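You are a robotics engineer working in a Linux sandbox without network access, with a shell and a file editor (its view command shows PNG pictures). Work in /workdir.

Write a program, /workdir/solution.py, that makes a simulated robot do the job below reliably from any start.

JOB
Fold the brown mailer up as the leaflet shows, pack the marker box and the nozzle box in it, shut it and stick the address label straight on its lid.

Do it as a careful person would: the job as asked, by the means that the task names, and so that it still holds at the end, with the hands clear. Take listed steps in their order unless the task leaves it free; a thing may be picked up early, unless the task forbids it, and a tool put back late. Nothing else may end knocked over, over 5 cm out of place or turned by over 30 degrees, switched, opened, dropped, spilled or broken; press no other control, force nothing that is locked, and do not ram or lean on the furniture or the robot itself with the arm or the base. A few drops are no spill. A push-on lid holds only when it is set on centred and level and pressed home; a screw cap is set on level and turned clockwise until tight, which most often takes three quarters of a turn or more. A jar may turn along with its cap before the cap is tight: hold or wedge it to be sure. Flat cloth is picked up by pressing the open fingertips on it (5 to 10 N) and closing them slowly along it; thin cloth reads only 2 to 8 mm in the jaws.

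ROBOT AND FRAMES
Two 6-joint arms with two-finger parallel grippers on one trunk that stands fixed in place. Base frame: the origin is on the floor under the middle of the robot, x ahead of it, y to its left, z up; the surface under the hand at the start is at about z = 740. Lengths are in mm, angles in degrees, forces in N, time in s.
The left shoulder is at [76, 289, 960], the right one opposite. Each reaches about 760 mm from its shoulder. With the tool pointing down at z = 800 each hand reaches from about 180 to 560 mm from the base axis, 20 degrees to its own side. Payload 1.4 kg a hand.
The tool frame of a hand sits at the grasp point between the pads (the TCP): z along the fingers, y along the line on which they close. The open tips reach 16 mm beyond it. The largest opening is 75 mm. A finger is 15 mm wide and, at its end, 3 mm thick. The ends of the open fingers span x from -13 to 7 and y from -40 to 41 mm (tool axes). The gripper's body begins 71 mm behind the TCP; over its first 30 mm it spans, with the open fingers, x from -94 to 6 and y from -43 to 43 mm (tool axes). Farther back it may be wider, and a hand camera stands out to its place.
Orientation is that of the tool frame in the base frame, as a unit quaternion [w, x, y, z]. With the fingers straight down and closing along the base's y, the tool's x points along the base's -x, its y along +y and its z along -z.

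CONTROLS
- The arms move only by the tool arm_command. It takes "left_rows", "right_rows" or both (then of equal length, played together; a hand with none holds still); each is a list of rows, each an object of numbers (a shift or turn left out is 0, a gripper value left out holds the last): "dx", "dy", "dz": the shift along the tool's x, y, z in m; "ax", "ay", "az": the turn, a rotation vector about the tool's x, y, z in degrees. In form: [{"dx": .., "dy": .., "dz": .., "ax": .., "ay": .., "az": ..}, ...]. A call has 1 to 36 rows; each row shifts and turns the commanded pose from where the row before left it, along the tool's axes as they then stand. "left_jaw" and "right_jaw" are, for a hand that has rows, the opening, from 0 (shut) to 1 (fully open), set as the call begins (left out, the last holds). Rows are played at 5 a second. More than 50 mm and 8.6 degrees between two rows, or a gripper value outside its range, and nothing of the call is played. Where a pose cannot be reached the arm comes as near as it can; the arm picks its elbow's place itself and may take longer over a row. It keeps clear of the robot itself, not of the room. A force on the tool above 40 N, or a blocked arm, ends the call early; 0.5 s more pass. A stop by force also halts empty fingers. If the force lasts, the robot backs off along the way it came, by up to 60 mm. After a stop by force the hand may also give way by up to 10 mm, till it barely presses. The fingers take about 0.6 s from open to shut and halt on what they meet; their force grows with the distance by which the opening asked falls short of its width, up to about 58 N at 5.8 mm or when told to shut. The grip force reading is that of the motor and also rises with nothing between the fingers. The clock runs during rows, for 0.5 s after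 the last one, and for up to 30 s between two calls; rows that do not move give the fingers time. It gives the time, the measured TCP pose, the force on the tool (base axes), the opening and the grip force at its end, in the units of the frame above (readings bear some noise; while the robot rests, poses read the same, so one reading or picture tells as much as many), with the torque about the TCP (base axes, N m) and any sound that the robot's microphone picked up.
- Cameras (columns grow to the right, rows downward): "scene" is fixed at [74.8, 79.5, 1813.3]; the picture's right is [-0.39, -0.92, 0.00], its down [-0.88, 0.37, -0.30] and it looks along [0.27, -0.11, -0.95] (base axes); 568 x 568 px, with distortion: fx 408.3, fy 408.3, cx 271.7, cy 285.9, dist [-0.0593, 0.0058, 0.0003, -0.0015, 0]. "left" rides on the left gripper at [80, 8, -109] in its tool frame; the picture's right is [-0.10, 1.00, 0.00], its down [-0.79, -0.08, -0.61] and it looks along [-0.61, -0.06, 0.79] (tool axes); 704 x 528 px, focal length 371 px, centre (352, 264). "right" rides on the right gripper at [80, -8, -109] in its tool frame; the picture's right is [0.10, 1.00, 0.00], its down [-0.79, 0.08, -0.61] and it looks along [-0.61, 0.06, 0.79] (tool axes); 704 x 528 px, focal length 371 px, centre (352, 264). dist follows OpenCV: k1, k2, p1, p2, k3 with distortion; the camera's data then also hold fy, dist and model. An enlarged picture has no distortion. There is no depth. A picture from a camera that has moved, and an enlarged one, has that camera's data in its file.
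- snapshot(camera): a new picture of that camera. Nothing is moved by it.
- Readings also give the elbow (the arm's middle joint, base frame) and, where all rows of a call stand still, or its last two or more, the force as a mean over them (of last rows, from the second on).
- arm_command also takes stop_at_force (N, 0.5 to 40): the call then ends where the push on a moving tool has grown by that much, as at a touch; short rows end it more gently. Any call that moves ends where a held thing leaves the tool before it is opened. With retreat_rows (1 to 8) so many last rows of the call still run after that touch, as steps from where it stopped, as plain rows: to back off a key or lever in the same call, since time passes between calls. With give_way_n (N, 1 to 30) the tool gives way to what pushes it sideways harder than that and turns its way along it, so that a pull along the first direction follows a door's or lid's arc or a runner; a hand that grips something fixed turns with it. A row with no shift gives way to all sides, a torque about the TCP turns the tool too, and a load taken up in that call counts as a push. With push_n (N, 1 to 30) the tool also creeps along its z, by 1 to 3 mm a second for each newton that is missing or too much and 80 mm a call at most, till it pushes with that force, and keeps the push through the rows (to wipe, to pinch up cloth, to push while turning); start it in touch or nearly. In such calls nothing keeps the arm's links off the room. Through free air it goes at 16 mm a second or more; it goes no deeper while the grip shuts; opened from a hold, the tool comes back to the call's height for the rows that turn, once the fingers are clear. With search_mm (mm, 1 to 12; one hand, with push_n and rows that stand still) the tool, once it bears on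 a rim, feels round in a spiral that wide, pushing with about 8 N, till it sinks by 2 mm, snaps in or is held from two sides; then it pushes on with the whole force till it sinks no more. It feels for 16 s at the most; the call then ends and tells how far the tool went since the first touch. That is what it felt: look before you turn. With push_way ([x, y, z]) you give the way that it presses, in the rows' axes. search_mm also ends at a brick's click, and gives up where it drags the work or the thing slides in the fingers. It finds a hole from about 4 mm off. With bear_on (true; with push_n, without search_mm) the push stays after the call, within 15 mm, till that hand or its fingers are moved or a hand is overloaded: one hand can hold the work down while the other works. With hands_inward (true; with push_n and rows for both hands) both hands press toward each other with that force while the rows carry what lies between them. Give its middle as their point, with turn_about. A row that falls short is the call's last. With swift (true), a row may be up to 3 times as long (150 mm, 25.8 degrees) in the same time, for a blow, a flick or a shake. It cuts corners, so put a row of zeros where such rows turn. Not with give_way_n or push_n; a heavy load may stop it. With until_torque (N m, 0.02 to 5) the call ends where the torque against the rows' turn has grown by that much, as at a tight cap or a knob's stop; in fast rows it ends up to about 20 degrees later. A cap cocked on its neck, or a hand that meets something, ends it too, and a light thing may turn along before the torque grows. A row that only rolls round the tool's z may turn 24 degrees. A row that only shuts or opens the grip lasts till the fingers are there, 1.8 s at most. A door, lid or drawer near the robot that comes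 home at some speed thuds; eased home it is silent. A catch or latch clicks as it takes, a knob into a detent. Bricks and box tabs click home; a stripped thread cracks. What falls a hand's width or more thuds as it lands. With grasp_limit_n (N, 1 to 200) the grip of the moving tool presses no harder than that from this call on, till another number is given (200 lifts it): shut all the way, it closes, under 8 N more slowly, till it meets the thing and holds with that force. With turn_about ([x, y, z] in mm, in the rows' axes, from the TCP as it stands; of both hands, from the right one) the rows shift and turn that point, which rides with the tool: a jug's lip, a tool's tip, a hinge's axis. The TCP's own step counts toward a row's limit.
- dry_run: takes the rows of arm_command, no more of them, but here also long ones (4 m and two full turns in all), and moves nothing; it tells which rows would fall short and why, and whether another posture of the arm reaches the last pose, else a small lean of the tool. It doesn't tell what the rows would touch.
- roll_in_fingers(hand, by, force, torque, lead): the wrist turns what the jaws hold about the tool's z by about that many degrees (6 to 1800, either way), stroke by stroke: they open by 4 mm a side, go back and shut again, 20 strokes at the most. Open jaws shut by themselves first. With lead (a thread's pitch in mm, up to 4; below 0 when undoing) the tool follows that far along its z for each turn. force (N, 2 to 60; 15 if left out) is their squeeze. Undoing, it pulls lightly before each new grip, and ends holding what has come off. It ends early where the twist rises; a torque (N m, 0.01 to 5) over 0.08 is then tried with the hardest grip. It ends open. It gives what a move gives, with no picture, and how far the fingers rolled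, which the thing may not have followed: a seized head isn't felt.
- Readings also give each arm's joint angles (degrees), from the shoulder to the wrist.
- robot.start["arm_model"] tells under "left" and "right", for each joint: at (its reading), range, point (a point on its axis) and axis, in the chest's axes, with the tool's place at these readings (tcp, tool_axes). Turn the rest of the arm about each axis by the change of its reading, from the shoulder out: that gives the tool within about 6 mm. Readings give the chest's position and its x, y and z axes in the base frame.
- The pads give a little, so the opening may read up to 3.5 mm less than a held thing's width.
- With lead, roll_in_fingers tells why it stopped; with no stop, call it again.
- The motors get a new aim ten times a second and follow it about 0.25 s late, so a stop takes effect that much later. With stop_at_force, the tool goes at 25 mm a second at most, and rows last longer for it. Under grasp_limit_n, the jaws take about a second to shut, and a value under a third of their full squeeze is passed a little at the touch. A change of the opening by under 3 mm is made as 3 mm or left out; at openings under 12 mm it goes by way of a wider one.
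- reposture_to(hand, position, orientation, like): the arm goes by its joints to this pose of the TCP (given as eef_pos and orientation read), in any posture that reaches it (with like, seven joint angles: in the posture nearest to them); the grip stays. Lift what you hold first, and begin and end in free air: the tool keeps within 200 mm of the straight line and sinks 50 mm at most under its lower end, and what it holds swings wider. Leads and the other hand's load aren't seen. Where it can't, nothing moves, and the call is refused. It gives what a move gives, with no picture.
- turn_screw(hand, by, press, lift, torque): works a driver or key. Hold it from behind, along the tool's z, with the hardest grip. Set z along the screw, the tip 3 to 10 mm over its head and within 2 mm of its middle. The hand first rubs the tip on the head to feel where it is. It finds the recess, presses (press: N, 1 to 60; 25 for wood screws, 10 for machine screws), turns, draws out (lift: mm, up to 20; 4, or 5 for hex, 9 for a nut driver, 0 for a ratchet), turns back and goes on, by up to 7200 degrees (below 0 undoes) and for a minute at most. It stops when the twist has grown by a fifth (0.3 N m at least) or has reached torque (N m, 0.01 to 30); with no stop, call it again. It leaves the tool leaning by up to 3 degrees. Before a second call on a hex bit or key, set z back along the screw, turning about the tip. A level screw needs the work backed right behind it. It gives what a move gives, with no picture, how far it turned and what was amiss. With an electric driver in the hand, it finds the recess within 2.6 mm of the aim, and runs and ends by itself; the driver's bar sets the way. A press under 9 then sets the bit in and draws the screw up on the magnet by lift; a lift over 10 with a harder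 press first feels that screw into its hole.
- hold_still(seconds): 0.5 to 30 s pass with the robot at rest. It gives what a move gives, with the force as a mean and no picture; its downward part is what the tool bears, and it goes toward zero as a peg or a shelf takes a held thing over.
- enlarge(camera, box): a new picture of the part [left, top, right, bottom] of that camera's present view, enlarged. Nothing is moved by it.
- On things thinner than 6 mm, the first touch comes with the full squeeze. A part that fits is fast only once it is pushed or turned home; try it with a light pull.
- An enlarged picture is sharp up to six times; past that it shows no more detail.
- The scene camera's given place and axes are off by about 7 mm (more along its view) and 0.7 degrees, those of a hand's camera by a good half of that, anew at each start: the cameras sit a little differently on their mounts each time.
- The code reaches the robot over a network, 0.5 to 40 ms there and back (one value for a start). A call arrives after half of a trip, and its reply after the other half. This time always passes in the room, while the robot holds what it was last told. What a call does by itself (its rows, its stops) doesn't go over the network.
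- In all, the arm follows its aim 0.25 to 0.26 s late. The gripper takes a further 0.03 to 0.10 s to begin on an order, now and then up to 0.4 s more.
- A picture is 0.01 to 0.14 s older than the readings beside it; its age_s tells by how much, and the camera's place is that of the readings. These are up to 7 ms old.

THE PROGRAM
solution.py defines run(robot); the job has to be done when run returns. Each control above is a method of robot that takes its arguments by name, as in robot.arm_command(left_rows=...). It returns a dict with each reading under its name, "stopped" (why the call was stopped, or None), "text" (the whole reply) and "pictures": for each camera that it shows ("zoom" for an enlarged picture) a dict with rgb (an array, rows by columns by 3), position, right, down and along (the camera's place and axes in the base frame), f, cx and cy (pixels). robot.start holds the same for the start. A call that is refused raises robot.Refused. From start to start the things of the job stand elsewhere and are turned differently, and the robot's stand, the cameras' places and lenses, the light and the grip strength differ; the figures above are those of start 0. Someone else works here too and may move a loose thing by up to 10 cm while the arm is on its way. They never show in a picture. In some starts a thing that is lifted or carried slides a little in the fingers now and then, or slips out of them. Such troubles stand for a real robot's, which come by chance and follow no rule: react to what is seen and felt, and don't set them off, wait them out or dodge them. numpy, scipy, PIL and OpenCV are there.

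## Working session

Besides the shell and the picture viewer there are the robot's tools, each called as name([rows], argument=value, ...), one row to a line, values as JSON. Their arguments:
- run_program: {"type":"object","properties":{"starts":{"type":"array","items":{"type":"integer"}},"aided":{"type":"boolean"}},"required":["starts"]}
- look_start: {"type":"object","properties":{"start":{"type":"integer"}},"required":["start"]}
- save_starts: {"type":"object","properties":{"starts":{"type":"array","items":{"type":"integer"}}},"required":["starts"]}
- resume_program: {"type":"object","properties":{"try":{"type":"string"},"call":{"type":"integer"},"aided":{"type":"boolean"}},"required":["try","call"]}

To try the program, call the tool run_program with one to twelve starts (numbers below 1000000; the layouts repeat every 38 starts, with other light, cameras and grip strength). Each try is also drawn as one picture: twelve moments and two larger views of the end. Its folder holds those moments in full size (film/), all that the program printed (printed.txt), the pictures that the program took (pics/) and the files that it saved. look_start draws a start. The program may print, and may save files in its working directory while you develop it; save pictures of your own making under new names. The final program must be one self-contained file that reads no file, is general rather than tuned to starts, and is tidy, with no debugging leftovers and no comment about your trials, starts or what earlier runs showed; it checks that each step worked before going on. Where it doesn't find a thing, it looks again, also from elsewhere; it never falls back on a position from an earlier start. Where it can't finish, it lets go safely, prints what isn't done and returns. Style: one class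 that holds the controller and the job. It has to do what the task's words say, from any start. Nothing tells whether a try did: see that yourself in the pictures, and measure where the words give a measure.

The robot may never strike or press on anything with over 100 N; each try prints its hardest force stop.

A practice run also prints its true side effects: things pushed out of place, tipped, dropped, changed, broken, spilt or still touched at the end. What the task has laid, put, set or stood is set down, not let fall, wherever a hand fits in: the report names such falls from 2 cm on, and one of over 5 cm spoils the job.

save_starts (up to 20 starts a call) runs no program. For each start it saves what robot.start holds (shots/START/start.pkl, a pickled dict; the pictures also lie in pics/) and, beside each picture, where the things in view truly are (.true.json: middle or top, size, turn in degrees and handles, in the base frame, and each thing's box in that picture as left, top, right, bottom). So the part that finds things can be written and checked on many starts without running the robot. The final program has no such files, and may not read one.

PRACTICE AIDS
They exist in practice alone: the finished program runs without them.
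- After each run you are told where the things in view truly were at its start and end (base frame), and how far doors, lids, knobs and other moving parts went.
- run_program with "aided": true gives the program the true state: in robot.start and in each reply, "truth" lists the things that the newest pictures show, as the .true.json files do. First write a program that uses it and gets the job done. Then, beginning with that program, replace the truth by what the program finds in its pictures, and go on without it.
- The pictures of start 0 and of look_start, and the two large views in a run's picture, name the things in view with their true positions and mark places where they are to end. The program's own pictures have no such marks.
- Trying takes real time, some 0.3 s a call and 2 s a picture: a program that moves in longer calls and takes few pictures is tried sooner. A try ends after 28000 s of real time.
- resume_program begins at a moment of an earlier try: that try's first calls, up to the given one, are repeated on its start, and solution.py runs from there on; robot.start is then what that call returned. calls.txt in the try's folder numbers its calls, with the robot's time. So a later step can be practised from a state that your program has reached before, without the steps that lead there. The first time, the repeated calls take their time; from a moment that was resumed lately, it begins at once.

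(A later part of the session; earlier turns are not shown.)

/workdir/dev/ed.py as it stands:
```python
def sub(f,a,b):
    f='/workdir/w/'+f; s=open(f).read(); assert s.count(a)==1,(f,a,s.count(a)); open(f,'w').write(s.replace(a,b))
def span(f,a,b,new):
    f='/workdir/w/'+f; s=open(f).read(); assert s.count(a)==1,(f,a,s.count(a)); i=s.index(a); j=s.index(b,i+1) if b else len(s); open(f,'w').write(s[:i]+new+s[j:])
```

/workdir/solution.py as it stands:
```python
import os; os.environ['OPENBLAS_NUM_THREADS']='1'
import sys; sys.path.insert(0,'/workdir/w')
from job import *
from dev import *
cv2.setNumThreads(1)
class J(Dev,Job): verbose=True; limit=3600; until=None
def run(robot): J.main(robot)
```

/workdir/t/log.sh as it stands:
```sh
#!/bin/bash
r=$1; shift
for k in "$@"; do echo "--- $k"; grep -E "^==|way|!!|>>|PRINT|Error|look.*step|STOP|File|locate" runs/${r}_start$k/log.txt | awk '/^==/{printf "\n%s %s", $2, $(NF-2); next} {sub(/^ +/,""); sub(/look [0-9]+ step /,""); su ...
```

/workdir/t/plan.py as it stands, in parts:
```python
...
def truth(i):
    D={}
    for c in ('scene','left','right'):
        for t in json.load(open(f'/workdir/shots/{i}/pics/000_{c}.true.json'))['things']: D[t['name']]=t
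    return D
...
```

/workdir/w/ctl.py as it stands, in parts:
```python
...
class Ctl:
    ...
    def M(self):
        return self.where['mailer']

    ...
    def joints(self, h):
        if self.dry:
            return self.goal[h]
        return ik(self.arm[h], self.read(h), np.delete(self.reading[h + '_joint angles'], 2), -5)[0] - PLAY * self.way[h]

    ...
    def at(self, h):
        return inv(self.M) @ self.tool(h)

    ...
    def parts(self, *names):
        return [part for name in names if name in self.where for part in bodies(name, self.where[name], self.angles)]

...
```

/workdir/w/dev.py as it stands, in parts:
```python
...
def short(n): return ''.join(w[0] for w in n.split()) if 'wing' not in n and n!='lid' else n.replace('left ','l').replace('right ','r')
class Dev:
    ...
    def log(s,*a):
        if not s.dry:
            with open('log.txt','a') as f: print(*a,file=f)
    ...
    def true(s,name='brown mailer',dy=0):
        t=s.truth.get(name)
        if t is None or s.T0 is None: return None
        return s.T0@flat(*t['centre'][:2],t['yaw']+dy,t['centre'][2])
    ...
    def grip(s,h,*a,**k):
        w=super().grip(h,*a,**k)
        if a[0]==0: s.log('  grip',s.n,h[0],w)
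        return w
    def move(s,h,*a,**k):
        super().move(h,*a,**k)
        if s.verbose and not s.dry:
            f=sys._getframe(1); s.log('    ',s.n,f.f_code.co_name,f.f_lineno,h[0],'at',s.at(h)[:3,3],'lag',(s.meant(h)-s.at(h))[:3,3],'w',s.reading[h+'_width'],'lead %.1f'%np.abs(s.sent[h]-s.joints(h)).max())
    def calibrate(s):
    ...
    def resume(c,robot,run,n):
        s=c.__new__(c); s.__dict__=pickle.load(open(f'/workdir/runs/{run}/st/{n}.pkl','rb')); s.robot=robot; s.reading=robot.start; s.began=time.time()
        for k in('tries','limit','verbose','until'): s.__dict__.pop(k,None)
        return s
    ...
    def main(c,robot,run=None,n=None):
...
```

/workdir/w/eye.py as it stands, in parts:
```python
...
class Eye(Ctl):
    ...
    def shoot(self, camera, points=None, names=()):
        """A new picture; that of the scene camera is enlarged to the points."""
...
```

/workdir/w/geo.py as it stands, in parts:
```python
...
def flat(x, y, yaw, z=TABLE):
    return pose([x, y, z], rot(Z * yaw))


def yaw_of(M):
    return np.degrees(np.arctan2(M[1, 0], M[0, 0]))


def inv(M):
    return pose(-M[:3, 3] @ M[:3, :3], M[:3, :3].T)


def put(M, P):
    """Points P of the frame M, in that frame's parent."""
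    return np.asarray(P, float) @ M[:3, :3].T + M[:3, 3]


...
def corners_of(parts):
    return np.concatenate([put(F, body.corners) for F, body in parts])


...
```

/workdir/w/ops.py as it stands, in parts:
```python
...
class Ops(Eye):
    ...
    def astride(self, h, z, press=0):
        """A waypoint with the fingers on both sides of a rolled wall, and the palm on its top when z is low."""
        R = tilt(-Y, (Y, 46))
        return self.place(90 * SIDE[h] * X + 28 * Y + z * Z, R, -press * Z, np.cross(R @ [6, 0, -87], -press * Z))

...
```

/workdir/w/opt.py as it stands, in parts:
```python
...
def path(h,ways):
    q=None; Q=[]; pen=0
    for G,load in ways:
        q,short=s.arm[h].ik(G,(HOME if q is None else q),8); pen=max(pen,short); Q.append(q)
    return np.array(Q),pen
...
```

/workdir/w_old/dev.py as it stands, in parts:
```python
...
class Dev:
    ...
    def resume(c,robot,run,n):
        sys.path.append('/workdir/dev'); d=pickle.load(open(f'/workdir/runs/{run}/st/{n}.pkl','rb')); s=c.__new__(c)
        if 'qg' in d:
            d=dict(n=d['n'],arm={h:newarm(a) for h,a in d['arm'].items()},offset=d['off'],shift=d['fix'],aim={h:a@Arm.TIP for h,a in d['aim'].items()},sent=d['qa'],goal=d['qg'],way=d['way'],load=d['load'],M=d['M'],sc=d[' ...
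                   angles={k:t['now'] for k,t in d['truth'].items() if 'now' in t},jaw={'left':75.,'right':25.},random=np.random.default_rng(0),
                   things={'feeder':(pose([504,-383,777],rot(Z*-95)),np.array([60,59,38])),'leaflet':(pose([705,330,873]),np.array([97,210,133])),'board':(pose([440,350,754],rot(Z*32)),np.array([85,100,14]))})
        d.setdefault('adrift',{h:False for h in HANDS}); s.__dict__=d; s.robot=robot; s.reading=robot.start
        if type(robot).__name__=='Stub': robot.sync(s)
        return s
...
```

```bash
cd /workdir && t/log.sh 068 0 13 24 6 2 19 1 | cut -c1-420
```

```text
--- 0

55 t=101 | way back_ear right | slr mv1 M(393,-142,-120) err (1,0,0.1) 0.94/461 0.94/461 rbe 84/83 lbe 2/?
101 t=172 | way carry (395,-60,-95) right right back ear [-0. -1. -0.] 10 | slr mv3 M(396,-61,-95) err (2,-0,-0.1) 0.90/465 0.90/464 rbe 84/83
119 t=193 | way back_ear left | slr mv1 M(396,-61,-95) err (2,-0,-0.1) 0.91/481 0.92/484  lbe 81/?
169 t=264 | way carry (425,-120,-90) right right back ear [-0. -1. -0.] 10 | sr mv2 M(424,-120,-90) err (1,-0,0.1) 0.96/443 0.95/442 rbe 84/83
186 t=297 | way prise left 10 | sr mv2 M(430,-119,-91) err (1,0,-0.8) 0.88/373 0.96/408 fw 35/36
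229 t=361 | way front_wall right | sr mv1 M(430,-120,-90) err (2,-1,-0.4) 0.93/444 0.93/446 fw 81/81
257 t=409 | way front_ear right right | sr mv1 M(430,-120,-90) err (2,-1,-0.4) 0.95/439 0.94/441 rfe 84/85 fw 78/81
284 t=456 | way front_ear left left | sr mv1 M(429,-120,-90) err (2,-0,-0.2) 0.95/426 0.94/425 fw 79/81 lfe 84/?
310 t=505 | way back_wall right | sr mv1 M(429,-119,-90) err (0,-1,-0.4) 0.87/364 0.87/365 bw 43/41
372 t=606 | way side_wall left | !! 405 the left wall did not click home | T: the left wall did not click home. | sr mv23 M(413,-118,-87) err (-1,-1,0.0) 0.41/167 0.83/394 riw -1/0 rwt -1/0 row 2/0 bw 46/44 low 55/? lwt 15/? liw 13/?
413 t=694 | way side_wall left | >> 436 stopped in row 18 (left hand): the arm was blocked; the commanded pose is now the measured one | T: the left arm was stopped: stopped in row 18 (left hand): the arm was blocked; the commanded pose is now the measured one. | sr mv29 M(423,-109,-96) err (1,-1,-0.7) 0.46/182 0.84/396 riw -1/0 rwt -1/0 row 1/0 rbe 84/76 bw 43/40 low 54/? lwt 19/? liw 1
446 t=755
--- 13

55 t=101 | way back_ear right | slr mv1 M(284,108,-102) err (-0,0,-0.0) 0.93/441 0.94/443 lbe 0/0 rbe 82/?
103 t=171 | way back_ear left | slr mv1 M(284,108,-102) err (-0,1,-0.1) 0.96/460 0.96/460 lbe 83/82
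149 t=239 | way carry (395,60,-115) left left back ear [-0. -1. -0.] 10 | slr mv3 M(394,61,-115) err (-1,-1,0.2) 0.95/465 0.95/466  lbe 82/?
169 t=276 | way prise left 10 | slr mv7 M(398,56,-117) err (-1,-1,0.1) 0.94/432 0.94/433 fw 32/33
210 t=337 | way front_wall left | slr mv1 M(397,56,-117) err (-1,-1,0.0) 0.92/447 0.92/451 fw 82/81
237 t=384 | way carry (395,45,-90) left front wall [-1. -0. -0.] 10 | slr mv2 M(395,43,-90) err (-1,-0,0.4) 0.85/421 0.85/422  fw 82/?
257 t=407 | way front_ear right right | slr mv1 M(395,43,-90) err (-1,-1,0.4) 0.89/448 0.89/449  rfe 84/? fw 81/?
283 t=454 | way front_ear left left | slr mv1 M(395,43,-90) err (-1,0,0.5) 0.91/437 0.92/517 lfe 83/85 fw 76/?
307 t=501 | way back_wall right | slr mv1 M(395,44,-90) err (-2,0,0.2) 0.86/467 0.85/467  bw 43/?
373 t=603 | way side_wall left | !! 410 the left wall did not click home | T: the left wall did not click home. | slr mv19 M(384,42,-86) err (-4,1,-0.3) 0.56/344 0.82/529 lwt 16/41 liw 14/62 low 56/51 lfe 83/88 riw 0/0 rwt 0/0 bw 46/? row 2
419 t=693 | way side_wall left | >> 446 stopped in row 18 (left hand): the arm was blocked; the commanded pose is now the measured one | T: the left arm was stopped: stopped in row 18 (left hand): the arm was blocked; the commanded pose is now the measured one. | slr mv27 M(394,45,-94) err (-2,-0,0.8) 0.51/222 0.76/388 lwt 17/42 liw 17/63 lfe 83/89 low 54/51 riw -1/0 rwt 0/0 row 2/0 bw 4
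458 t=762
--- 24

55 t=111 | way back_ear left | sl mv1 M(450,-4,-51) err (-0,0,-0.1) 0.90/330 0.90/327 lbe 83/83 rbe 0/?
104 t=184 | way carry (395,0,-90) left left back ear [-0. -1. -0.] 10 | sl mv1 M(395,1,-89) err (0,0,0.5) 0.94/307 0.94/303  lbe 84/?
121 t=206 | way back_ear right | sl mv0 M(395,1,-89) err (-0,0,0.5) 0.93/317 0.94/317  rbe 82/?
164 t=273 | way carry (410,-75,-75) right right back ear [-0. -1. -0.] 10 | slr mv6 M(404,-75,-75) err (-0,-0,-0.1) 0.92/311 0.91/309 rbe 82/82
181 t=307 | way prise right 10 | slr mv4 M(406,-71,-74) err (1,1,0.0) 0.93/312 0.86/287 fw 10/33
218 t=366 | way carry (410,-75,-75) right right back ear [-0. -1. -0.] 10 | slr mv3 M(408,-73,-75) err (0,1,-0.1) 0.84/300 0.85/300 fw 10/33 rbe 83/82
240 t=405 | way prise right 10 | slr mv1 M(406,-71,-75) err (1,1,0.1) 0.92/330 0.85/295 fw 11/33
282 t=467
--- 6

59 t=121 | way drag (380,-135,-108) right -50 | sr mv37 M(411,-153,-107) err (0,-1,0.3) 0.12/48 1.00/413 
78 t=139 | way back_ear right | >> 89 stopped in row 8 (left hand): the arm was blocked (hand on something outside); the commanded pose is now the measured one | T: the left arm was stopped: stopped in row 8 (left hand): the arm was blocked (hand on something outside); the commanded pose is  | sr mv1 M(411,-153,-107) err (1,-0,0.3) 1.00/405 1.00/406 rbe 0/0 lbe 0/?
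97 t=168 | way back_ear right | sr mv2 M(411,-154,-107) err (1,-0,0.3) 0.99/435 0.99/437 rbe 85/82 lbe 0/?
143 t=243 | way carry (395,-135,-90) right right back ear [-0. -1. -0.] 10 | sr mv3 M(394,-136,-90) err (0,-1,0.4) 0.97/454 0.97/456 rbe 85/83
157 t=260 | way back_ear left | sr mv1 M(394,-136,-90) err (0,-0,0.4) 0.98/465 0.98/464 lbe 83/81
200 t=330 | way carry (425,-135,-90) right left back ear [-0. -1. -0.] 10 | sr mv3 M(422,-137,-89) err (-0,-0,0.2) 0.97/434 0.97/433  lbe 83/?
214 t=362 | way prise left 10 | sr mv2 M(423,-139,-90) err (1,0,0.3) 0.94/410 0.95/416 fw 35/36
258 t=431 | way front_wall right | sr mv1 M(422,-138,-90) err (-1,-1,0.6) 0.93/475 0.88/374 fw 91/82
289 t=484 | way front_ear right right | sr mv2 M(421,-139,-90) err (0,-1,0.4) 0.93/377 0.96/455 rfe 84/85 fw 82/82
318 t=537 | way front_ear left left | sr mv1 M(421,-139,-90) err (0,-0,0.3) 0.96/423 0.96/427 fw 82/82 lfe 83/85
344 t=590 | way back_wall right | sr mv2 M(421,-138,-90) err (0,-1,0.3) 0.94/395 0.96/400 bw 41/40
407 t=696 | way side_wall left | >> 433 heard: click, click | sr mv5 M(417,-137,-91) err (-0,-1,-0.2) 0.88/226 0.99/258 riw 0/0 rwt 0/0 row 0/0 bw 88/88 low 90/? lwt 88/? liw 88/?
442 t=765 | way carry (395,0,-90) right front wall [1. 0. 0.] 10 | sr mv1 M(395,0,-90) err (-0,-1,-0.2) 0.99/379 0.99/430 fw 85/89
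462 t=789 | way side_wall right | !! 495 the right wall did not click home | T: the right wall did not click home. | sr mv10 M(388,4,-90) err (-0,-1,0.2) 0.99/435 0.99/428 riw 0/0 rwt 0/0 rfe 84/71 row 0/0 fw 85/91 bw 89/?
503 t=878 | way side_wall right | !! 534 the right wall did not click home | T: the right wall did not click home. | sr mv4 M(386,6,-91) err (-1,-1,-0.1) 0.92/401 0.99/432 riw 0/0 rwt 0/0 row 0/0 rfe 84/77 fw 85/91 bw 89/?
542 t=966
--- 2

55 t=94 | way back_ear left | slr mv1 M(382,-164,-85) err (1,-0,-0.0) 0.97/533 0.98/536 rbe 0/0 lbe 81/?
103 t=165 | way carry (395,-135,-120) right left back ear [-0. -1. -0.] 30 | slr mv3 M(393,-137,-120) err (1,1,-0.5) 0.95/487 0.94/486  lbe 81/?
118 t=190 | way back_ear right | slr mv1 M(393,-137,-119) err (1,1,-0.5) 0.93/509 0.94/507 rbe 84/84
166 t=262 | way prise left 10 | slr mv4 M(398,-138,-121) err (1,1,-0.4) 0.87/464 0.90/477 fw 32/32
208 t=321 | way front_wall left | slr mv1 M(397,-138,-122) err (0,0,-0.5) 0.86/514 0.90/543 fw 79/80
239 t=367 | way carry (365,-165,-95) right front wall [1. 0. 0.] 10 | slr mv2 M(363,-165,-95) err (1,1,-0.0) 0.94/645 0.96/751 fw 77/79
254 t=386 | way front_ear right right | slr mv1 M(362,-165,-95) err (1,-0,-0.1) 0.93/716 0.96/676 rfe 111/85 fw 79/80
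282 t=433 | way carry (395,-150,-110) right front wall [1. 0. 0.] 10 | slr mv2 M(394,-148,-109) err (0,0,-0.3) 0.92/527 0.93/616 rfe 111/85 fw 75/79
299 t=453 | way front_ear left left | slr mv1 M(393,-147,-109) err (0,1,-0.2) 0.93/587 0.93/590 rfe 111/85 fw 75/80 lfe 83/?
326 t=501 | way back_wall right | slr mv1 M(394,-148,-109) err (1,0,-0.1) 0.85/507 0.89/541 rfe 111/85 bw 44/41
391 t=598 | way carry (365,-180,-90) right front wall [1. 0. 0.] 10 | slr mv2 M(366,-179,-90) err (0,1,0.2) 0.83/545 0.86/539 rfe 111/85 fw 74/76 bw 44/38
409 t=619 | way side_wall left | !! 445 the left wall did not click home | T: the left wall did not click home. | slr mv21 M(349,-187,-89) err (-1,2,-0.9) 0.39/211 0.66/373 rfe 111/82 riw 0/0 rwt 0/0 row 0/0 fw 74/80 bw 46/42 low 71/? lwt 5
454 t=710 | way side_wall left | >> 484 stopped in row 2 (left hand): the force on the tool passed its limit at 40 N (the readings are from after the stop); the co | T: the left arm was stopped: stopped in row 2 (left hand): the force on the tool passed its limit at 40 N (the readings are from a | slr mv104 M(394,-122,-101) err (-12,31,-0.8) tilt 40 0.05/27 0.09/60 0.30/161 0.34/182 riw 3/0 rwt -1/0 rfe 111/82 row 0/
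499 t=779
--- 19

55 t=105 | way back_ear right | slr mv1 M(424,-13,-122) err (0,0,0.0) 0.90/328 0.90/330 rbe 83/83 lbe 0/?
99 t=176 | way carry (395,0,-90) right right back ear [-0. -1. -0.] 10 | slr mv3 M(393,0,-90) err (0,-0,0.4) 0.95/399 0.95/400  rbe 83/?
118 t=197 | way back_ear left | slr mv1 M(393,0,-90) err (0,-0,0.4) 0.95/410 0.95/410 lbe 82/82
164 t=267 | way carry (425,-60,-90) right right back ear [-0. -1. -0.] 10 | slr mv3 M(423,-58,-89) err (1,-0,-0.2) 0.91/361 0.91/360 rbe 83/83
183 t=303 | way prise right 10 | slr mv10 M(433,-56,-87) err (0,0,-0.3) 0.90/333 0.92/336 fw 31/31
231 t=370 | way front_wall right | slr mv4 M(435,-57,-85) err (0,0,-0.1) 0.85/310 0.85/311 fw 83/81
261 t=417 | way front_ear right right | slr mv1 M(435,-57,-86) err (0,-0,-0.3) 0.81/314 0.81/313 rfe 84/85 fw 83/81
291 t=466 | way front_ear left left | slr mv2 M(434,-57,-86) err (0,0,-0.3) 0.81/303 0.81/303 fw 84/81 lfe 84/85
320 t=516 | way carry (395,60,-90) left front wall [-1. -0. -0.] 10 | slr mv3 M(393,57,-89) err (1,0,-0.1) 0.97/474 0.93/590 fw 71/81
335 t=540 | way front_wall right | slr mv12 M(399,55,-87) err (1,-0,-0.3) 0.93/435 0.93/435 fw 84/81
368 t=591 | way back_wall left | slr mv1 M(397,55,-85) err (1,-0,-0.2) 0.94/419 0.95/415  bw 41/?
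431 t=691 | way side_wall left | !! 465 the left wall did not click home | T: the left wall did not click home. | slr mv14 M(387,46,-85) err (2,-1,-0.2) 0.53/279 0.85/436 lwt 4/40 liw 0/64 low 91/51 riw 0/0 rwt 0/0 row 2/0 bw 45/?
474 t=780 | way side_wall left | >> 498 stopped in row 18 (left hand): the arm was blocked; the commanded pose is now the measured one | T: the left arm was stopped: stopped in row 18 (left hand): the arm was blocked; the commanded pose is now the measured one. | slr mv30 M(398,47,-95) err (1,-0,0.4) 0.62/296 0.84/403 lwt 6/40 liw -1/64 low 93/50 riw 0/0 rwt 0/0 bw 44/? row 0/?
510 t=846
--- 1

54 t=102 | way back_ear left | s mv1 M(478,58,-64) err (-0,0,-0.1) 0.97/240 0.96/239 lbe 83/82 rbe 1/?
99 t=172 | way carry (440,0,-90) left left back ear [-0. -1. -0.] 10 | s mv2 M(438,1,-89) err (0,1,0.7) 0.92/219 0.92/217 lbe 83/82
112 t=191 | way back_ear right | s mv1 M(438,1,-89) err (0,1,0.7) 0.93/231 0.92/231 rbe 83/83
158 t=260 | way prise right 10 | s mv13 M(455,5,-85) err (0,1,0.5) 0.94/250 0.94/251 fw 32/33
195 t=319 | way front_wall right | sr mv1 M(454,5,-85) err (-1,-1,0.7) 0.85/333 0.85/334 fw 82/80
225 t=367 | way front_ear right right | sr mv4 M(452,4,-86) err (-0,0,-0.0) 0.86/327 0.86/325 rfe 84/86 fw 83/?
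253 t=415 | way front_ear left left | sr mv2 M(451,4,-86) err (-0,0,0.3) 0.83/300 0.84/302 lfe 84/85 fw 84/81
281 t=464 | way carry (440,-60,-90) right front wall [1. 0. 0.] 10 | sr mv3 M(437,-60,-89) err (-1,0,0.7) 0.87/328 0.87/327 fw 84/81
297 t=485 | way back_wall right | sr mv1 M(435,-61,-91) err (-0,1,0.2) 0.89/319 0.90/321  bw 44/?
366 t=594 | way side_wall left | >> 401 stopped in row 17 (left hand): the held thing left the tool; the commanded pose is now the measured one | !! 403 the left wall did not click home | T: the left wall did not click home. | sr mv24 M(422,-67,-86) err (-0,1,0.4) 0.36/87 0.72/219 riw 0/0 rwt 0/0 row 0/0 lwt 4/40 liw 1/62 low 71/51 bw 46/?
413 t=686 | way carry (440,0,-90) right front wall [1. 0. 0.] 10 | sr mv5 M(439,-4,-90) err (1,0,0.1) 0.70/239 0.70/239 lwt 4/40 liw 1/62 low 71/51 lbe 83/76 fw 83/?
428 t=706 | way side_wall left | >> 452 stopped in row 18 (left hand): the arm was blocked; the commanded pose is now the measured one | T: the left arm was stopped: stopped in row 18 (left hand): the arm was blocked; the commanded pose is now the measured one. | sr mv13 M(439,-2,-95) err (1,0,-0.2) 0.43/128 0.71/238 riw -1/0 rwt -1/0 lwt 5/42 liw 5/65 row 3/0 low 72/50 bw 43/?
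462 t=768
```

```bash
cd /workdir; for k in 6 13 0; do echo "--- $k"; awk '/^== .*first side/{c++} c==1' runs/068_start$k/log.txt | sed -n 1,44p | cut -c1-120 | grep -E "roll|swing|grip|bear|>>" ; done
```

```text
--- 6
  look 410 swing sr moved 1 M(421,-138,-90) err (1,-0,0.3) 0.98/403  0.1s
     411 swing 210 r at [92.9 61.6 33.9] lag [-1.4  0.   1.1] w 25.7 lead 0.7
  grip 413 r 2.2
     414 swing 213 r at [92.4 32.1 24.4] lag [-0.9  2.4  3. ] w 1.9 lead 0.9
     416 bear 37 r at [92.2 32.4 60.9] lag [-0.7  2.1  2.5] w 1.9 lead 0.9
     417 roll 264 l at [-236.3   18.2    5.3] lag [1.3 1.8 0.9] w 0.0 lead 0.8
     422 roll 266 l at [-221.2   16.1   24.9] lag [5.7 3.  1.8] w 0.0 lead 1.5
     423 bear 37 r at [92.2 25.  22.4] lag [-0.7  9.5  5. ] w 1.9 lead 5.5
     424 roll 268 l at [-152.7   12.4  104.2] lag [-1.8 -6.4 -8.6] w 0.0 lead 1.0
     425 roll 271 l at [-154.2   12.   104.1] lag [ -6.8  -6.  -11. ] w 13.9 lead 1.2
     426 roll 271 l at [-163.7   10.8   98.4] lag [-5.8 -4.8 -8.3] w 31.9 lead 0.9
     427 roll 271 l at [-171.5   10.3   94.9] lag [-6.5 -4.3 -8. ] w 49.9 lead 0.8
     428 roll 272 l at [-115.8    9.2  105. ] lag [-4.9 -3.2 -5.2] w 49.9 lead 1.4
     429 roll 274 l at [-74.6  13.8  17.4] lag [1.4 8.2 8.7] w 49.9 lead 1.5
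     430 roll 277 l at [-86.2  22.5  20.3] lag [-3.8  5.5  5.7] w 13.7 lead 1.3
     431 roll 280 l at [-86.9  21.9  10.9] lag [-3.1  6.1  3.1] w 13.7 lead 6.3
  grip 432 l 8.6
  >> 433 heard: click, click
     434 roll 285 l at [-90.3  27.7  16.9] lag [0.3 0.3 3.1] w 16.8 lead 1.0
  grip 451 r 2.9
  grip 470 l 8.6
     472 bear 37 l at [-92.6  25.6  46.8] lag [2.5 2.4 3.2] w 8.6 lead 0.9
     473 roll 264 r at [235.3  18.2   5.2] lag [-0.3  1.8  1.1] w 0.0 lead 0.6
     476 roll 266 r at [218.7  21.5  26.2] lag [-3.2 -2.4  0.5] w 0.0 lead 1.1
     477 bear 37 l at [-95.9  17.7  19.9] lag [ 5.9 10.3  2.1] w 8.6 lead 4.2
     478 roll 268 r at [146.9   9.   99.7] lag [ 7.6 -3.  -4.1] w 0.0 lead 1.1
     479 roll 271 r at [153.6   8.7  98.4] lag [ 7.4 -2.7 -5.3] w 13.9 lead 0.5
--- 13
  look 377 swing slr moved 1 M(395,44,-90) err (-2,1,0.2) 0.89/395  0.2s
     378 swing 210 r at [93.1 60.  37. ] lag [-0.2  0.2 -1.9] w 26.0 lead 1.2
  grip 383 r 2.1
     384 swing 213 r at [94.9 33.2 25.2] lag [-2.   1.4  2.2] w 2.1 lead 1.3
     386 bear 37 r at [93.6 34.2 63.5] lag [-0.7  0.4 -0. ] w 2.1 lead 0.7
     387 roll 264 l at [-233.6   17.6    6.3] lag [-1.5  2.4 -0. ] w 0.0 lead 0.8
     391 roll 266 l at [-219.7   16.7   25.5] lag [4.2 2.3 1.3] w 0.0 lead 1.0
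     392 bear 37 r at [99.  25.9 23. ] lag [-6.1  8.7  4.5] w 2.1 lead 4.7
     393 roll 268 l at [-154.    16.   104.8] lag [ -0.5 -10.   -9.3] w 0.0 lead 1.1
     394 roll 271 l at [-159.2   15.4   98.7] lag [-1.9 -9.4 -5.6] w 13.9 lead 1.3
     395 roll 271 l at [-166.3   14.2   96.2] lag [-3.2 -8.2 -6.2] w 31.7 lead 1.5
     396 roll 271 l at [-174.9   13.4   92.7] lag [-3.1 -7.4 -5.7] w 49.8 lead 1.0
     397 roll 272 l at [-115.5    8.3  103.5] lag [-5.2 -2.3 -3.7] w 49.8 lead 0.8
     398 roll 274 l at [-74.7  10.8  15.9] lag [ 1.5 11.2 10.1] w 50.0 lead 1.2
     399 roll 277 l at [-85.4  23.6  22.8] lag [-4.6  4.4  3.2] w 13.1 lead 1.7
     400 roll 280 l at [-85.   22.   12.8] lag [-5.   6.   1.2] w 12.9 lead 6.1
  grip 401 l 8.7
     403 roll 280 l at [-84.   21.6  11.7] lag [-6.   6.4  2.3] w 16.9 lead 8.1
  grip 404 l 12.7
     407 roll 280 l at [-87.1  20.8  10.2] lag [-2.9  7.2  3.8] w 17.5 lead 9.7
  grip 408 l 10.4
     410 roll 285 l at [-87.3  28.4  18.2] lag [-2.7 -0.4  1.8] w 17.5 lead 1.3
--- 0
  look 375 swing sr moved 1 M(430,-120,-90) err (0,-0,-0.4) 0.91/291  0.1s
     376 swing 210 r at [91.6 58.4 34.6] lag [0.5 1.6 0.6] w 26.1 lead 1.1
  grip 379 r 2.0
     380 swing 213 r at [92.2 31.9 24.8] lag [-0.1  2.6  2.6] w 2.0 lead 1.0
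     382 bear 37 r at [90.9 33.  63. ] lag [1.2 1.5 0.4] w 2.0 lead 0.7
     383 roll 264 l at [-236.7   18.3    3.4] lag [1.6 1.7 2.9] w 0.0 lead 0.7
     386 roll 266 l at [-222.2   16.9   22.6] lag [6.6 2.2 4.1] w 0.0 lead 2.1
     387 bear 37 r at [94.8 27.4 23.5] lag [-2.7  7.1  3.9] w 2.0 lead 5.7
     388 roll 268 l at [-151.    15.9  103.7] lag [-3.5 -9.9 -8.2] w 0.0 lead 1.1
     389 roll 271 l at [-154.2   13.9  101.4] lag [-6.8 -7.9 -8.3] w 14.0 lead 1.3
     390 roll 271 l at [-163.4   10.8   95.2] lag [-6.1 -4.8 -5.1] w 32.0 lead 1.1
     391 roll 271 l at [-171.7   10.3   91.7] lag [-6.2 -4.3 -4.7] w 49.9 lead 1.1
     392 roll 272 l at [-115.7    9.8  102.8] lag [-5.  -3.8 -2.9] w 49.9 lead 0.9
     393 roll 274 l at [-74.9  12.4  13.6] lag [ 1.8  9.6 12.5] w 49.9 lead 1.3
     394 roll 277 l at [-85.9  22.5  18.6] lag [-4.1  5.4  7.4] w 13.3 lead 1.8
     395 roll 280 l at [-87.1  21.4  11.6] lag [-2.9  6.6  2.4] w 13.3 lead 5.5
  grip 396 l 8.6
     398 roll 280 l at [-86.3  21.5  10.9] lag [-3.7  6.5  3.1] w 16.8 lead 7.1
  grip 399 l 8.6
     402 roll 280 l at [-87.4  21.3  10.1] lag [-2.6  6.7  3.9] w 16.8 lead 7.2
  grip 403 l 9.8
     405 roll 285 l at [-85.7  28.8  17.6] lag [-4.3 -0.8  2.4] w 17.6 lead 1.3
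```

```bash
cd /workdir && ls runs/048_start35 runs/049_start35; cat runs/049_start35/solution.py; grep -n "def roll" -A48 w_old/ops.py | head -90
```

```text
runs/048_start35:
calls.txt
film
film.png
pics
printed.txt
solution.py
st

runs/049_start35:
calls.txt
film
film.png
pics
printed.txt
solution.py
st
import sys; sys.path.insert(0,'/workdir/w')
from ops import *
def run(robot):
    s=Job.resume(robot,'040_start35',327); s.see()
    s.roll('left',36); s.angles.update({'left outer wall':90,'left wall top':90,'left inner wall':90}); s.grip('left',0); s.mark('left rolled')
    s.grip('right',22); s.lift('right',70,unit([0,-.5,1])); s.see()
    s.carry('left',pose([390,10,740],rot(Z*-90))); s.see()
    s.roll('right',28); s.angles.update({'right outer wall':90,'right wall top':90,'right inner wall':90}); s.mark('right rolled')
    s.grip('left',22)
    for h in HANDS: s.lift(h,75,unit([0,-.5,1])); s.park(h)
    s.see(); s.mark('tray')
126:    def roll(self, h, high, jaw=50):
127-        """Raises a side wall, rolls it over the ears and presses its tabs home, while the other hand holds the mailer."""
128-        g = OTHER[h]
129-        u, held = SIDE[h] * X, self.meant(g)
130-        hinge = 93.2 * u + MID * Z
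131-
132-        def way(p, lean, force=O, jaw=jaw, side=38, y=6):
133-            return self.finger(p + y * Y, tilt(-Y, (Y, side), (-u, lean)), -u, jaw, force)
134-
135-        def rising(a, force=1.5, off=O, jaw=jaw):
136-            lean = np.interp(a, (10, 60), (30, 20))
137-            p = hinge + swung(u, a, 135) + swung(u, max(a, 85 - lean), -np.interp(a, (20, 90), (17, 28)), -4)
138-            return way(p + off, lean, swung(u, a, 0, force), jaw, np.interp(a, (10, 70), (8, 38)), np.interp(a, (15, 60), (20, 6)))
139-
140-        def astride(z, press=0):
141-            R = tilt(-Y, (Y, 46))
142-            return self.place(90 * u + 28 * Y + z * Z, R, -press * Z, np.cross(R @ [6, 0, -87], -press * Z))
143-
144-        self.travel(h, rising(9, 0, 20 * u + 35 * Z, 0), 0)
145-        self.bear(g, held, high=high)
146-        self.move(h, [rising(9, 0, 15 * u, 0)], 8)
147-        self.settle(h, 1.5)
148-        self.move(h, [rising(9, 0, jaw=0), rising(18, 1, jaw=0)], 6)
149-        self.rep(h, 'under'); self.see('under', upd=False)
150-        self.bear(g, held, 8)
151-        self.rep(g, 'bear'); self.see('bear')
152-        self.move(h, [rising(a, jaw=0) for a in np.linspace(24, 60, 6)], 8)
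153-        for width in np.linspace(14, jaw, 3):
154-            self.jaw[h] = width
155-            self.move(h, [rising(60, jaw=width)] * 2, 8)
156-        self.move(h, [rising(a) for a in (70, 80, 90)], 8)
157-        self.rep(h, 'up'); self.see('up', upd=False)
158-        top = hinge + 65 * Z - 3 * u
159-        self.move(h, [way(top + swung(u, a, 42, -4), 20, swung(u, a, 0, 3)) for a in (105, 130, 155, 180)] +
160-                  [way(hinge - 45 * u + z * Z, lean, -3 * Z, side=side, y=y) for z, lean, side, y in ((50, 12, 40, 10), (36, 6, 43, 16), (26, 3, 46, 22))], 8)
161-        self.rep(h, 'down'); self.see('down', upd=False)
162-        self.jaw[h] = 13
163-        self.move(h, [astride(26)] * 2, 4, grasp_limit_n=200)
164-        self.rep(h, 'shut'); self.see('shut', upd=False)
165-        for press in (14, 18, 22):
166-            self.move(h, [astride(16, 3), astride(14, press)], 5)
167-            self.heard = ''
168-            self.grip(h, 0, 35)
169-            self.grip(h, 17)
170-            self.rep(h, 'press'); self.see('press', upd=False)
171-            if 'click' in self.heard:
172-                break
173-        self.move(h, [astride(20)], 8)
174-
```

```bash
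cd /workdir && cat runs/049_start35/printed.txt | cut -c1-260 | head -60; ls runs/068_start13/film runs/068_start13/pics | tail -30; sed -n 395,412p runs/068_start13/calls.txt | cut -c1-250
```

```text
328   | M (array([ 0., -2.,  1.]), -91.0, 0)
334 under l tip [-218.4   17.4   25.9] err [-2.8 -1.7 -0.8] F [-1.8  2.9 -0.6] w 0.0
335 under bw=71 liw=3 low=4 lwt=12 | M (array([ 4.,  5., 21.]), -90.0, 19)
336 bear r tip [93.7 28.5 26. ] err [ 2.9 -9.5 -1.4] F [ 1.6 -4.  12.9] w 2.1
337 bear bw=89 liw=5 low=7 lwt=15 | M (array([ 3., -4.,  2.]), -91.0, 0)
342 up l tip [-115.8   10.   102.1] err [4.9 4.  2.3] F [-2.8 -1.5 -0.1] w 49.8
343 up lbe=88 lfe=87 low=82 lwt=18 rbe=88 | M (array([ 3., -4.,  1.]), -87.0, 0)
344 down l tip [-74.3  13.1  16.3] err [-1.1 -8.9 -9.8] F [-1.1 -0.9  1.8] w 49.9
345 down lfe=89 liw=70 low=90 lwt=77 | M (array([ 3., -4.,  1.]), -87.0, 0)
346 shut l tip [-88.8  24.   20.4] err [ 1.2 -4.  -5.6] F [ 0.3 -0.5 -3. ] w 13.1
347 shut liw=107 lwt=69 rbe=86 | M (array([1., 0., 1.]), -89.0, 0)
  >> 350 heard: click, click
350 press l tip [-89.1  22.7  12.2] err [ 0.9 -5.3 -1.8] F [ 0.3 -2.8 18.1] w 16.9
351 press liw=98 lwt=81 | M (array([1., 0., 1.]), -89.0, 0)
== MARK left rolled 354
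357  liw=98 lwt=81 | M (array([1., 1., 2.]), -90.0, 0)
361   | M (array([ 0., -4.,  1.]), -91.0, 0)
369 under r tip [218.7  17.5  29.7] err [ 3.1 -1.6  3. ] F [ 1.9  2.8 -1.6] w 0.0
370 under fw=88 riw=4 row=8 rwt=5 | M (array([-7., -1., 23.]), -90.0, 2)
371 bear l tip [-99.2  26.3  16. ] err [-8.2 -4.7 -4. ] F [-2.5 -4.5 13.1] w 8.7
372 bear  | M (array([-10.,  -2.,   2.]), -92.0, 0)
377 up r tip [115.5   8.  105.7] err [-5.2  2.   5.8] F [ 2.6 -1.5  1.1] w 49.8
378 up rfe=87 riw=9 row=73 rwt=35 | M (array([0., 0., 1.]), -92.0, 0)
379 down r tip [74.7 10.9 20. ] err [  1.6 -11.1  -6.1] F [ 0.7 -0.5  3. ] w 49.9
380 down rbe=89 riw=46 row=88 rwt=98 | M (array([0., 0., 1.]), -92.0, 0)
381 shut r tip [88.  18.5 23. ] err [-2.  -9.5 -3. ] F [-1.  -0.5 -2.3] w 14.0
382 shut riw=102 rwt=71 | M (array([1., 3., 2.]), -90.0, 0)
  >> 385 heard: click, click
385 press r tip [88.3 18.1 11.9] err [-1.7 -9.9 -2.1] F [-0.9 -2.2 16.2] w 16.5
386 press riw=91 rwt=88 | M (array([1., 3., 1.]), -90.0, 0)
== MARK right rolled 388
394  liw=93 lwt=85 | M (array([3., 2., 1.]), -89.0, 0)
== MARK tray 395
415_zoom.json
415_zoom.png
416_left.json
416_left.png
417_right.json
417_right.png
420_zoom.json
420_zoom.png
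421_left.json
421_left.png
422_right.json
422_right.png
463_zoom.json
463_zoom.png
464_left.json
464_left.png
465_right.json
465_right.png
469_zoom.json
469_zoom.png
470_left.json
470_left.png
471_right.json
471_right.png
504_zoom.json
504_zoom.png
505_left.json
505_left.png
506_right.json
506_right.png
395 634.6 s arm_command
396 635.7 s arm_command
397 638.0 s arm_command
398 642.1 s arm_command
399 643.9 s arm_command
400 648.0 s arm_command
401 649.5 s arm_command
402 651.1 s arm_command
403 658.2 s arm_command
404 660.1 s arm_command
405 661.6 s arm_command
406 669.4 s arm_command
407 671.1 s arm_command
408 672.7 s arm_command
409 674.2 s arm_command
410 678.1 s arm_command
411 679.9 s arm_command
412 681.5 s arm_command
```

```bash
cd /workdir && python - <<'EOF'
import sys; sys.path.insert(0,'/workdir/dev')
from ed import *
sub('dev.py',"""        if a[0]==0: s.log('  grip',s.n,h[0],w)
        return w
""","""        if a[0]==0 or s.spy: s.log('  grip',s.n,h[0],a[0],'->',w,s.peek(h) if sys._getframe(1).f_code.co_name in s.spy else '')
        return w
    spy=()
    def peek(s,h):
        if s.dry: return ''
        s.truth={}; c=corners_of(s.parts('mailer')); v=s.shoot('scene',put(s.M,np.array([[x,y,z] for x in(-150,150) for y in(-80,120) for z in(0,100)])))
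        os.makedirs('pk',exist_ok=True); cv2.imwrite(f'pk/{s.n}.jpg',v.rgb[...,::-1])
        A=' '.join('%s=%d'%(short(n),t['now']) for n,t in s.truth.items() if n in s.angles and 'now' in t and abs(t['now']-s.angles[n])>2.5)
        T=s.true(); 
        if T is None: return A
        E=inv(s.M)@T; return 'z%.1f | %s M(%.0f,%.0f,%.0f;%.1f,%d)'%(s.at(h)[2,3],A,*E[:2,3],E[2,3]-(inv(s.M)@s.T0@flat(400,0,0,741))[2,3],yaw_of(E),s.truth['brown mailer']['tilt'])
""")
sub('dev.py',"""'lead %.1f'%np.abs(s.sent[h]-s.joints(h)).max())""","""'lead %.1f'%np.abs(s.sent[h]-s.joints(h)).max(),s.peek(h) if f.f_code.co_name in s.spy else '')""")
sub('dev.py',"for k in('tries','limit','verbose','until')","for k in('tries','limit','verbose','until','spy')")
sub('ops.py',"""        for press in (14, 18, 22):
            self.move(h, [self.astride(h, 16, 3), self.astride(h, 14, press)], 5)
            self.grip(h, 0, 35)
            self.grip(h, 17)
            if self.heard.count('click') >= 2:
                break
""","""        for width in (9, 8, 10, 7, 6):
            self.move(h, [self.astride(h, 16, 2)], 8)
            self.grip(h, width)
            self.move(h, [self.astride(h, 14, 15)], 8)
            self.grip(h, 14)
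            if self.heard.count('click') >= 2:
                break
""")
EOF
cat > solution.py <<'EOF'
import os; os.environ['OPENBLAS_NUM_THREADS']='1'
import sys; sys.path.insert(0,'/workdir/w')
from job import *
from dev import *
cv2.setNumThreads(1)
class J(Dev,Job): verbose=True; limit=3600; until='marker'; tries=1; spy=('roll','bear')
def run(robot):
    k=int(os.getcwd().split('start')[-1])
    J.main(robot,f'068_start{k}',{0:372,13:373,6:462,19:431,1:366,2:409}[k])
EOF
```

```text
(no output)
```

resume_program(try="068_start13", call=373, aided=true)

```text
start 13: the program ran to its end; ended at 712 s after 95 calls; force stops 0; side effects: none; picture: runs/069_start13/film.png
truly, at the start (base frame, mm): brown mailer middle [287.0, 113.0, 741.0], turned -102.0 degrees; marker box middle [345.0, 510.0, 758.0], turned -28.0 degrees; brown mailer inside top [291.0, 112.0, 743.0], turned -102.0 degrees; nozzle box middle [419.0, 471.0, 758.0], turned -28.0 degrees; address label middle [417.0, -276.0, 815.0], turned -60.0 degrees; brown mailer right outer wall middle [260.0, -10.0, 741.0], turned to -0.0 degrees (shut 90.0, open 0.0); brown mailer right wall top middle [252.0, -45.0, 741.0], turned to 0.0 degrees (shut 90.0, open 0.0); brown mailer right back ear middle [348.0, -18.0, 741.0], turned to 0.0 degrees (shut 90.0, open 0.0); brown mailer right inner wall middle [244.0, -79.0, 741.0], turned to 0.0 degrees (shut 90.0, open 0.0); brown mailer right front ear middle [176.0, 20.0, 741.0], turned to -0.0 degrees (shut 90.0, open 0.0); brown mailer back wall middle [374.0, 94.0, 741.0], turned to -0.0 degrees (shut 90.0, open 0.0); brown mailer front wall middle [200.0, 132.0, 741.0], turned to 0.0 degrees (shut 90.0, open 0.0);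 brown mailer right lid wing middle [436.0, -28.0, 741.0], turned to 0.0 degrees (shut 90.0, open 0.0); brown mailer lid middle [459.0, 75.0, 741.0], turned to -0.0 degrees (shut 90.0, open 0.0); brown mailer left outer wall middle [314.0, 236.0, 741.0], turned to -0.0 degrees (shut 90.0, open 0.0); brown mailer left back ear middle [397.0, 207.0, 741.0], turned to 0.0 degrees (shut 90.0, open 0.0)
truly, at the end (base frame, mm): brown mailer middle [387.0, 50.0, 741.0], turned -88.0 degrees; marker box middle [345.0, 510.0, 758.0], turned -28.0 degrees; brown mailer inside top [391.0, 50.0, 743.0], turned -88.0 degrees; nozzle box middle [419.0, 471.0, 758.0], turned -28.0 degrees; address label middle [417.0, -276.0, 815.0], turned -60.0 degrees; web order board middle [378.0, 482.0, 744.0], turned -28.0 degrees; label feeder middle [452.0, -256.0, 777.0], turned -60.0 degrees; brown mailer left wall top middle [382.0, 184.0, 796.0], turned to 37.1 degrees (shut 90.0, open 0.0); brown mailer left inner wall middle [383.0, 155.0, 814.0], turned to 64.5 degrees (shut 90.0, open 0.0); brown mailer left outer wall middle [383.0, 164.0, 767.0], turned to 51.4 degrees (shut 90.0, open 0.0); brown mailer left front ear middle [348.0, 139.0, 776.0], turned to 89.0 degrees (shut 90.0, open 0.0); brown mailer right inner wall middle [394.0, -147.0, 743.0], turned to 0.3 degrees (shut 90.0, open 0.0); brown mailer left back ear middle [445.0, 148.0, 781.0], turned to 76.1 degrees (shut 90.0, open 0.0); brown mailer left lid wing middle [527.0, 161.0, 824.0], turned to 0.4 degrees (shut 90.0, open 0.0); brown mailer right wall top middle [393.0, -112.0, 742.0], turned to 0.5 degrees (shut 90.0, open 0.0); web order leaflet middle [645.0, 420.0, 873.0], turned -90.0 degrees
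truly, parts that move: brown mailer right outer wall turns from 90 (shut) to 0 (open) degrees: -0 at the start, -0.5 to 3.8 on the way, 2.9 at the end; brown mailer right wall top turns from 90 (shut) to 0 (open) degrees: 0 at the start, 0 to 0.7 on the way, 0.5 at the end; brown mailer right back ear turns from 90 (shut) to 0 (open) degrees: 0 at the start, 0 to 137.7 on the way, 77.8 at the end; brown mailer right inner wall turns from 90 (shut) to 0 (open) degrees: 0 at the start, -0.3 to 0.3 on the way, 0.3 at the end; brown mailer right front ear turns from 90 (shut) to 0 (open) degrees: -0 at the start, -7.6 to 149.5 on the way, 74.6 at the end; brown mailer back wall turns from 90 (shut) to 0 (open) degrees: -0 at the start, -0.3 to 86.4 on the way, 79 at the end; brown mailer front wall turns from 90 (shut) to 0 (open) degrees: 0 at the start, 0 to 138.7 on the way, 82.7 at the end; brown mailer right lid wing turns from 90 (shut) to 0 (open) degrees: 0 at the start, 0 to 0.8 on the way, 0.5 at the end
```

```bash
cd /workdir; cat runs/069_start13/log.txt | cut -c1-190
```

```text
== 374 lock the first side wall t=604 real=1 cpu=1
  way side_wall left 0s
  look 378 swing slr moved 1 M(395,43,-90) err (-2,1,0.2) 0.91/406  0.3s
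     379 swing 210 r at [92.4 59.8 37.2] lag [ 0.5  0.3 -2.1] w 26.0 lead 1.2 
  grip 384 r 0 -> 2.1 
     385 swing 213 r at [95.5 33.5 25.4] lag [-2.6  1.1  2. ] w 2.1 lead 1.2 
     387 bear 37 r at [92.8 34.4 63.9] lag [ 0.1  0.2 -0.5] w 2.1 lead 0.6 z63.9 | bw=66 M(1,2,21;-0.2,20)
     389 roll 264 l at [-233.5   18.1    6.5] lag [-1.6  1.9 -0.2] w 0.0 lead 0.9 z6.5 | bw=66 M(1,3,20;-0.2,20)
     394 roll 266 l at [-219.7   17.1   25.3] lag [4.1 2.  1.4] w 0.0 lead 0.9 z25.3 | liw=3 lwt=3 bw=66 low=6 M(4,6,21;-1.2,21)
     396 bear 37 r at [100.1  24.9  22. ] lag [-7.2  9.7  5.4] w 2.1 lead 4.1 z22.0 | liw=4 lwt=5 bw=85 low=8 fw=81 M(6,-5,0;-2.2,0)
     398 roll 268 l at [-153.6   14.9  104.1] lag [-0.9 -8.9 -8.6] w 0.0 lead 1.1 z104.1 | liw=13 lwt=28 bw=85 low=38 M(6,-5,0;-2.2,0)
     400 roll 271 l at [-160.5   14.2   97.2] lag [-0.5 -8.2 -4.1] w 13.9 lead 1.3 z97.2 | liw=11 lwt=27 bw=85 low=39 M(6,-5,0;-2.2,0)
     402 roll 271 l at [-166.7   14.5   96.1] lag [-2.8 -8.5 -6.1] w 31.7 lead 1.6 z96.1 | liw=10 lwt=25 bw=85 low=42 M(6,-5,0;-2.2,0)
     404 roll 271 l at [-174.8   13.3   92.9] lag [-3.2 -7.3 -6. ] w 49.8 lead 1.3 z92.9 | liw=9 lwt=24 bw=85 low=43 M(6,-6,0;-2.2,0)
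     406 roll 272 l at [-114.8    8.1  104. ] lag [-5.9 -2.1 -4.2] w 49.8 lead 0.9 z104.0 | liw=8 lwt=22 low=76 lfe=86 lbe=87 M(6,-6,0;-2.2,0)
     408 roll 274 l at [-74.   10.8  16.1] lag [ 0.8 11.2 10. ] w 50.0 lead 1.1 z16.1 | low=90 liw=85 lbe=89 lwt=65 lfe=89 bw=85 M(6,-6,0;-2.2,0)
     410 roll 277 l at [-85.7  22.   22.2] lag [-4.3  6.   3.9] w 13.1 lead 1.5 z22.2 | liw=111 low=89 rbe=79 lwt=63 lbe=89 lfe=89 bw=85 M(3,0,0;-4.2,0)
     412 roll 280 l at [-85.1  24.4  15.7] lag [-4.9  3.6  0.3] w 12.9 lead 1.5 z15.7 | low=89 liw=112 rbe=79 lbe=89 lwt=63 lfe=89 bw=85 M(3,0,0;-4.2,0)
  >> 414 stopped in row 4 (left hand): the held thing left the tool; the commanded pose is now the measured one
  grip 416 l 9 -> 8.7 z15.4 | low=90 liw=113 rbe=79 lbe=89 lwt=66 lfe=89 bw=85 M(3,1,0;-4.2,0)
     418 roll 282 l at [-86.2  22.6  13.2] lag [-3.8  5.4  0.8] w 8.7 lead 6.7 z13.2 | low=90 liw=113 rbe=79 lbe=89 lwt=66 lfe=89 bw=85 M(3,1,0;-4.2,0)
  grip 420 l 14 -> 14.2 z12.9 | low=89 liw=104 rbe=79 lbe=89 lwt=70 lfe=89 bw=85 M(3,1,0;-4.2,0)
  >> 422 stopped in row 10 (left hand): the held thing left the tool; the commanded pose is now the measured one
     424 roll 280 l at [-85.4  25.4  15.6] lag [-4.6  2.6  0.4] w 13.9 lead 1.4 z15.6 | low=89 liw=106 rbe=79 lbe=89 lwt=69 lfe=89 bw=85 M(2,1,0;-4.2,0)
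  grip 426 l 8 -> 9.3 z15.4 | low=90 liw=110 rbe=79 lbe=89 lwt=69 lfe=89 bw=86 M(2,1,0;-4.2,0)
     428 roll 282 l at [-86.6  23.3  12.6] lag [-3.4  4.7  1.4] w 9.3 lead 6.2 z12.6 | low=90 liw=110 rbe=79 lbe=89 lwt=69 lfe=89 bw=86 M(2,1,0;-4.2,0)
  grip 430 l 14 -> 13.5 z12.6 | low=89 liw=105 rbe=79 lbe=89 lwt=70 lfe=89 bw=86 M(2,1,0;-4.2,0)
     432 roll 280 l at [-85.7  26.2  15.7] lag [-4.3  1.8  0.3] w 14.8 lead 1.1 z15.7 | low=89 liw=107 rbe=79 lbe=89 lwt=68 lfe=89 bw=86 M(2,1,0;-4.2,0)
  grip 434 l 10 -> 10.3 z15.8 | low=90 liw=111 rbe=79 lbe=89 lwt=68 lfe=89 bw=86 M(2,1,0;-4.2,0)
     436 roll 282 l at [-86.4  24.2  12.5] lag [-3.6  3.8  1.5] w 10.1 lead 6.0 z12.5 | low=90 liw=107 rbe=79 lbe=89 lwt=72 lfe=89 bw=86 M(2,1,0;-4.2,0)
  grip 438 l 14 -> 14.1 z12.8 | low=89 liw=108 rbe=79 lbe=89 lwt=69 lfe=89 bw=86 M(2,1,0;-4.2,0)
     440 roll 280 l at [-86.2  27.2  15.7] lag [-3.8  0.8  0.3] w 14.2 lead 0.7 z15.7 | low=89 liw=108 rbe=79 lbe=89 lwt=68 lfe=89 bw=86 M(2,1,0;-4.2,0)
  grip 442 l 7 -> 9.3 z15.7 | low=90 liw=110 rbe=79 lbe=89 lwt=69 lfe=89 bw=86 M(2,2,1;-4.2,0)
     444 roll 282 l at [-86.7  24.9  13.3] lag [-3.3  3.1  0.7] w 9.3 lead 6.4 z13.3 | low=90 liw=110 rbe=79 lbe=89 lwt=69 lfe=89 bw=86 M(2,2,0;-4.2,0)
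  grip 446 l 14 -> 14.4 z12.7 | low=89 liw=104 rbe=79 lbe=89 lwt=70 lfe=89 bw=86 M(2,2,0;-4.2,0)
     448 roll 280 l at [-86.7  27.7  16.4] lag [-3.3  0.3 -0.4] w 14.2 lead 0.8 z16.4 | low=89 liw=110 rbe=79 lbe=89 lwt=66 lfe=89 bw=86 M(2,2,0;-4.2,0)
  grip 450 l 6 -> 8.9 z16.3 | low=90 liw=111 rbe=79 lbe=89 lwt=68 lfe=89 bw=86 M(2,2,1;-4.2,0)
     452 roll 282 l at [-86.9  24.9  13.1] lag [-3.1  3.1  0.9] w 8.9 lead 6.8 z13.1 | low=90 liw=112 rbe=79 lbe=89 lwt=68 lfe=89 bw=86 M(2,2,0;-4.2,0)
  grip 454 l 14 -> 14.1 z13.3 | low=89 liw=105 rbe=79 lbe=89 lwt=70 lfe=89 bw=86 M(2,2,0;-4.2,0)
     456 roll 286 l at [-85.4  28.6  20.2] lag [-4.6 -0.6 -0.3] w 14.1 lead 1.0 z20.2 | liw=107 low=89 rbe=79 lbe=89 lwt=67 lfe=89 bw=86 M(2,2,1;-4.2,0)
  !! 457 the left wall did not click home
  PRINT Trouble while trying to lock the first side wall: the left wall did not click home.
     458 lift 274 l at [-86.3  -8.5  63.6] lag [-3.7  5.5  7.7] w 14.4 lead 1.8 
  grip 459 r 16.3 -> 16.1 
     460 lift 274 r at [97.7  0.7 75.4] lag [-0.4  2.1  2.6] w 16.1 lead 1.3 
  look 467 step slr moved 17 M(383,47,-88) err (-3,1,0.4) 0.57/343 0.79/458 lwt 1/37 liw 1/64 low 70/51 lfe 83/89 riw 0/0 lbe 82/76 rwt 1/0 bw 46/? row 1/? 1.0s
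== 468 GAVE UP t=712 real=378 cpu=4
```

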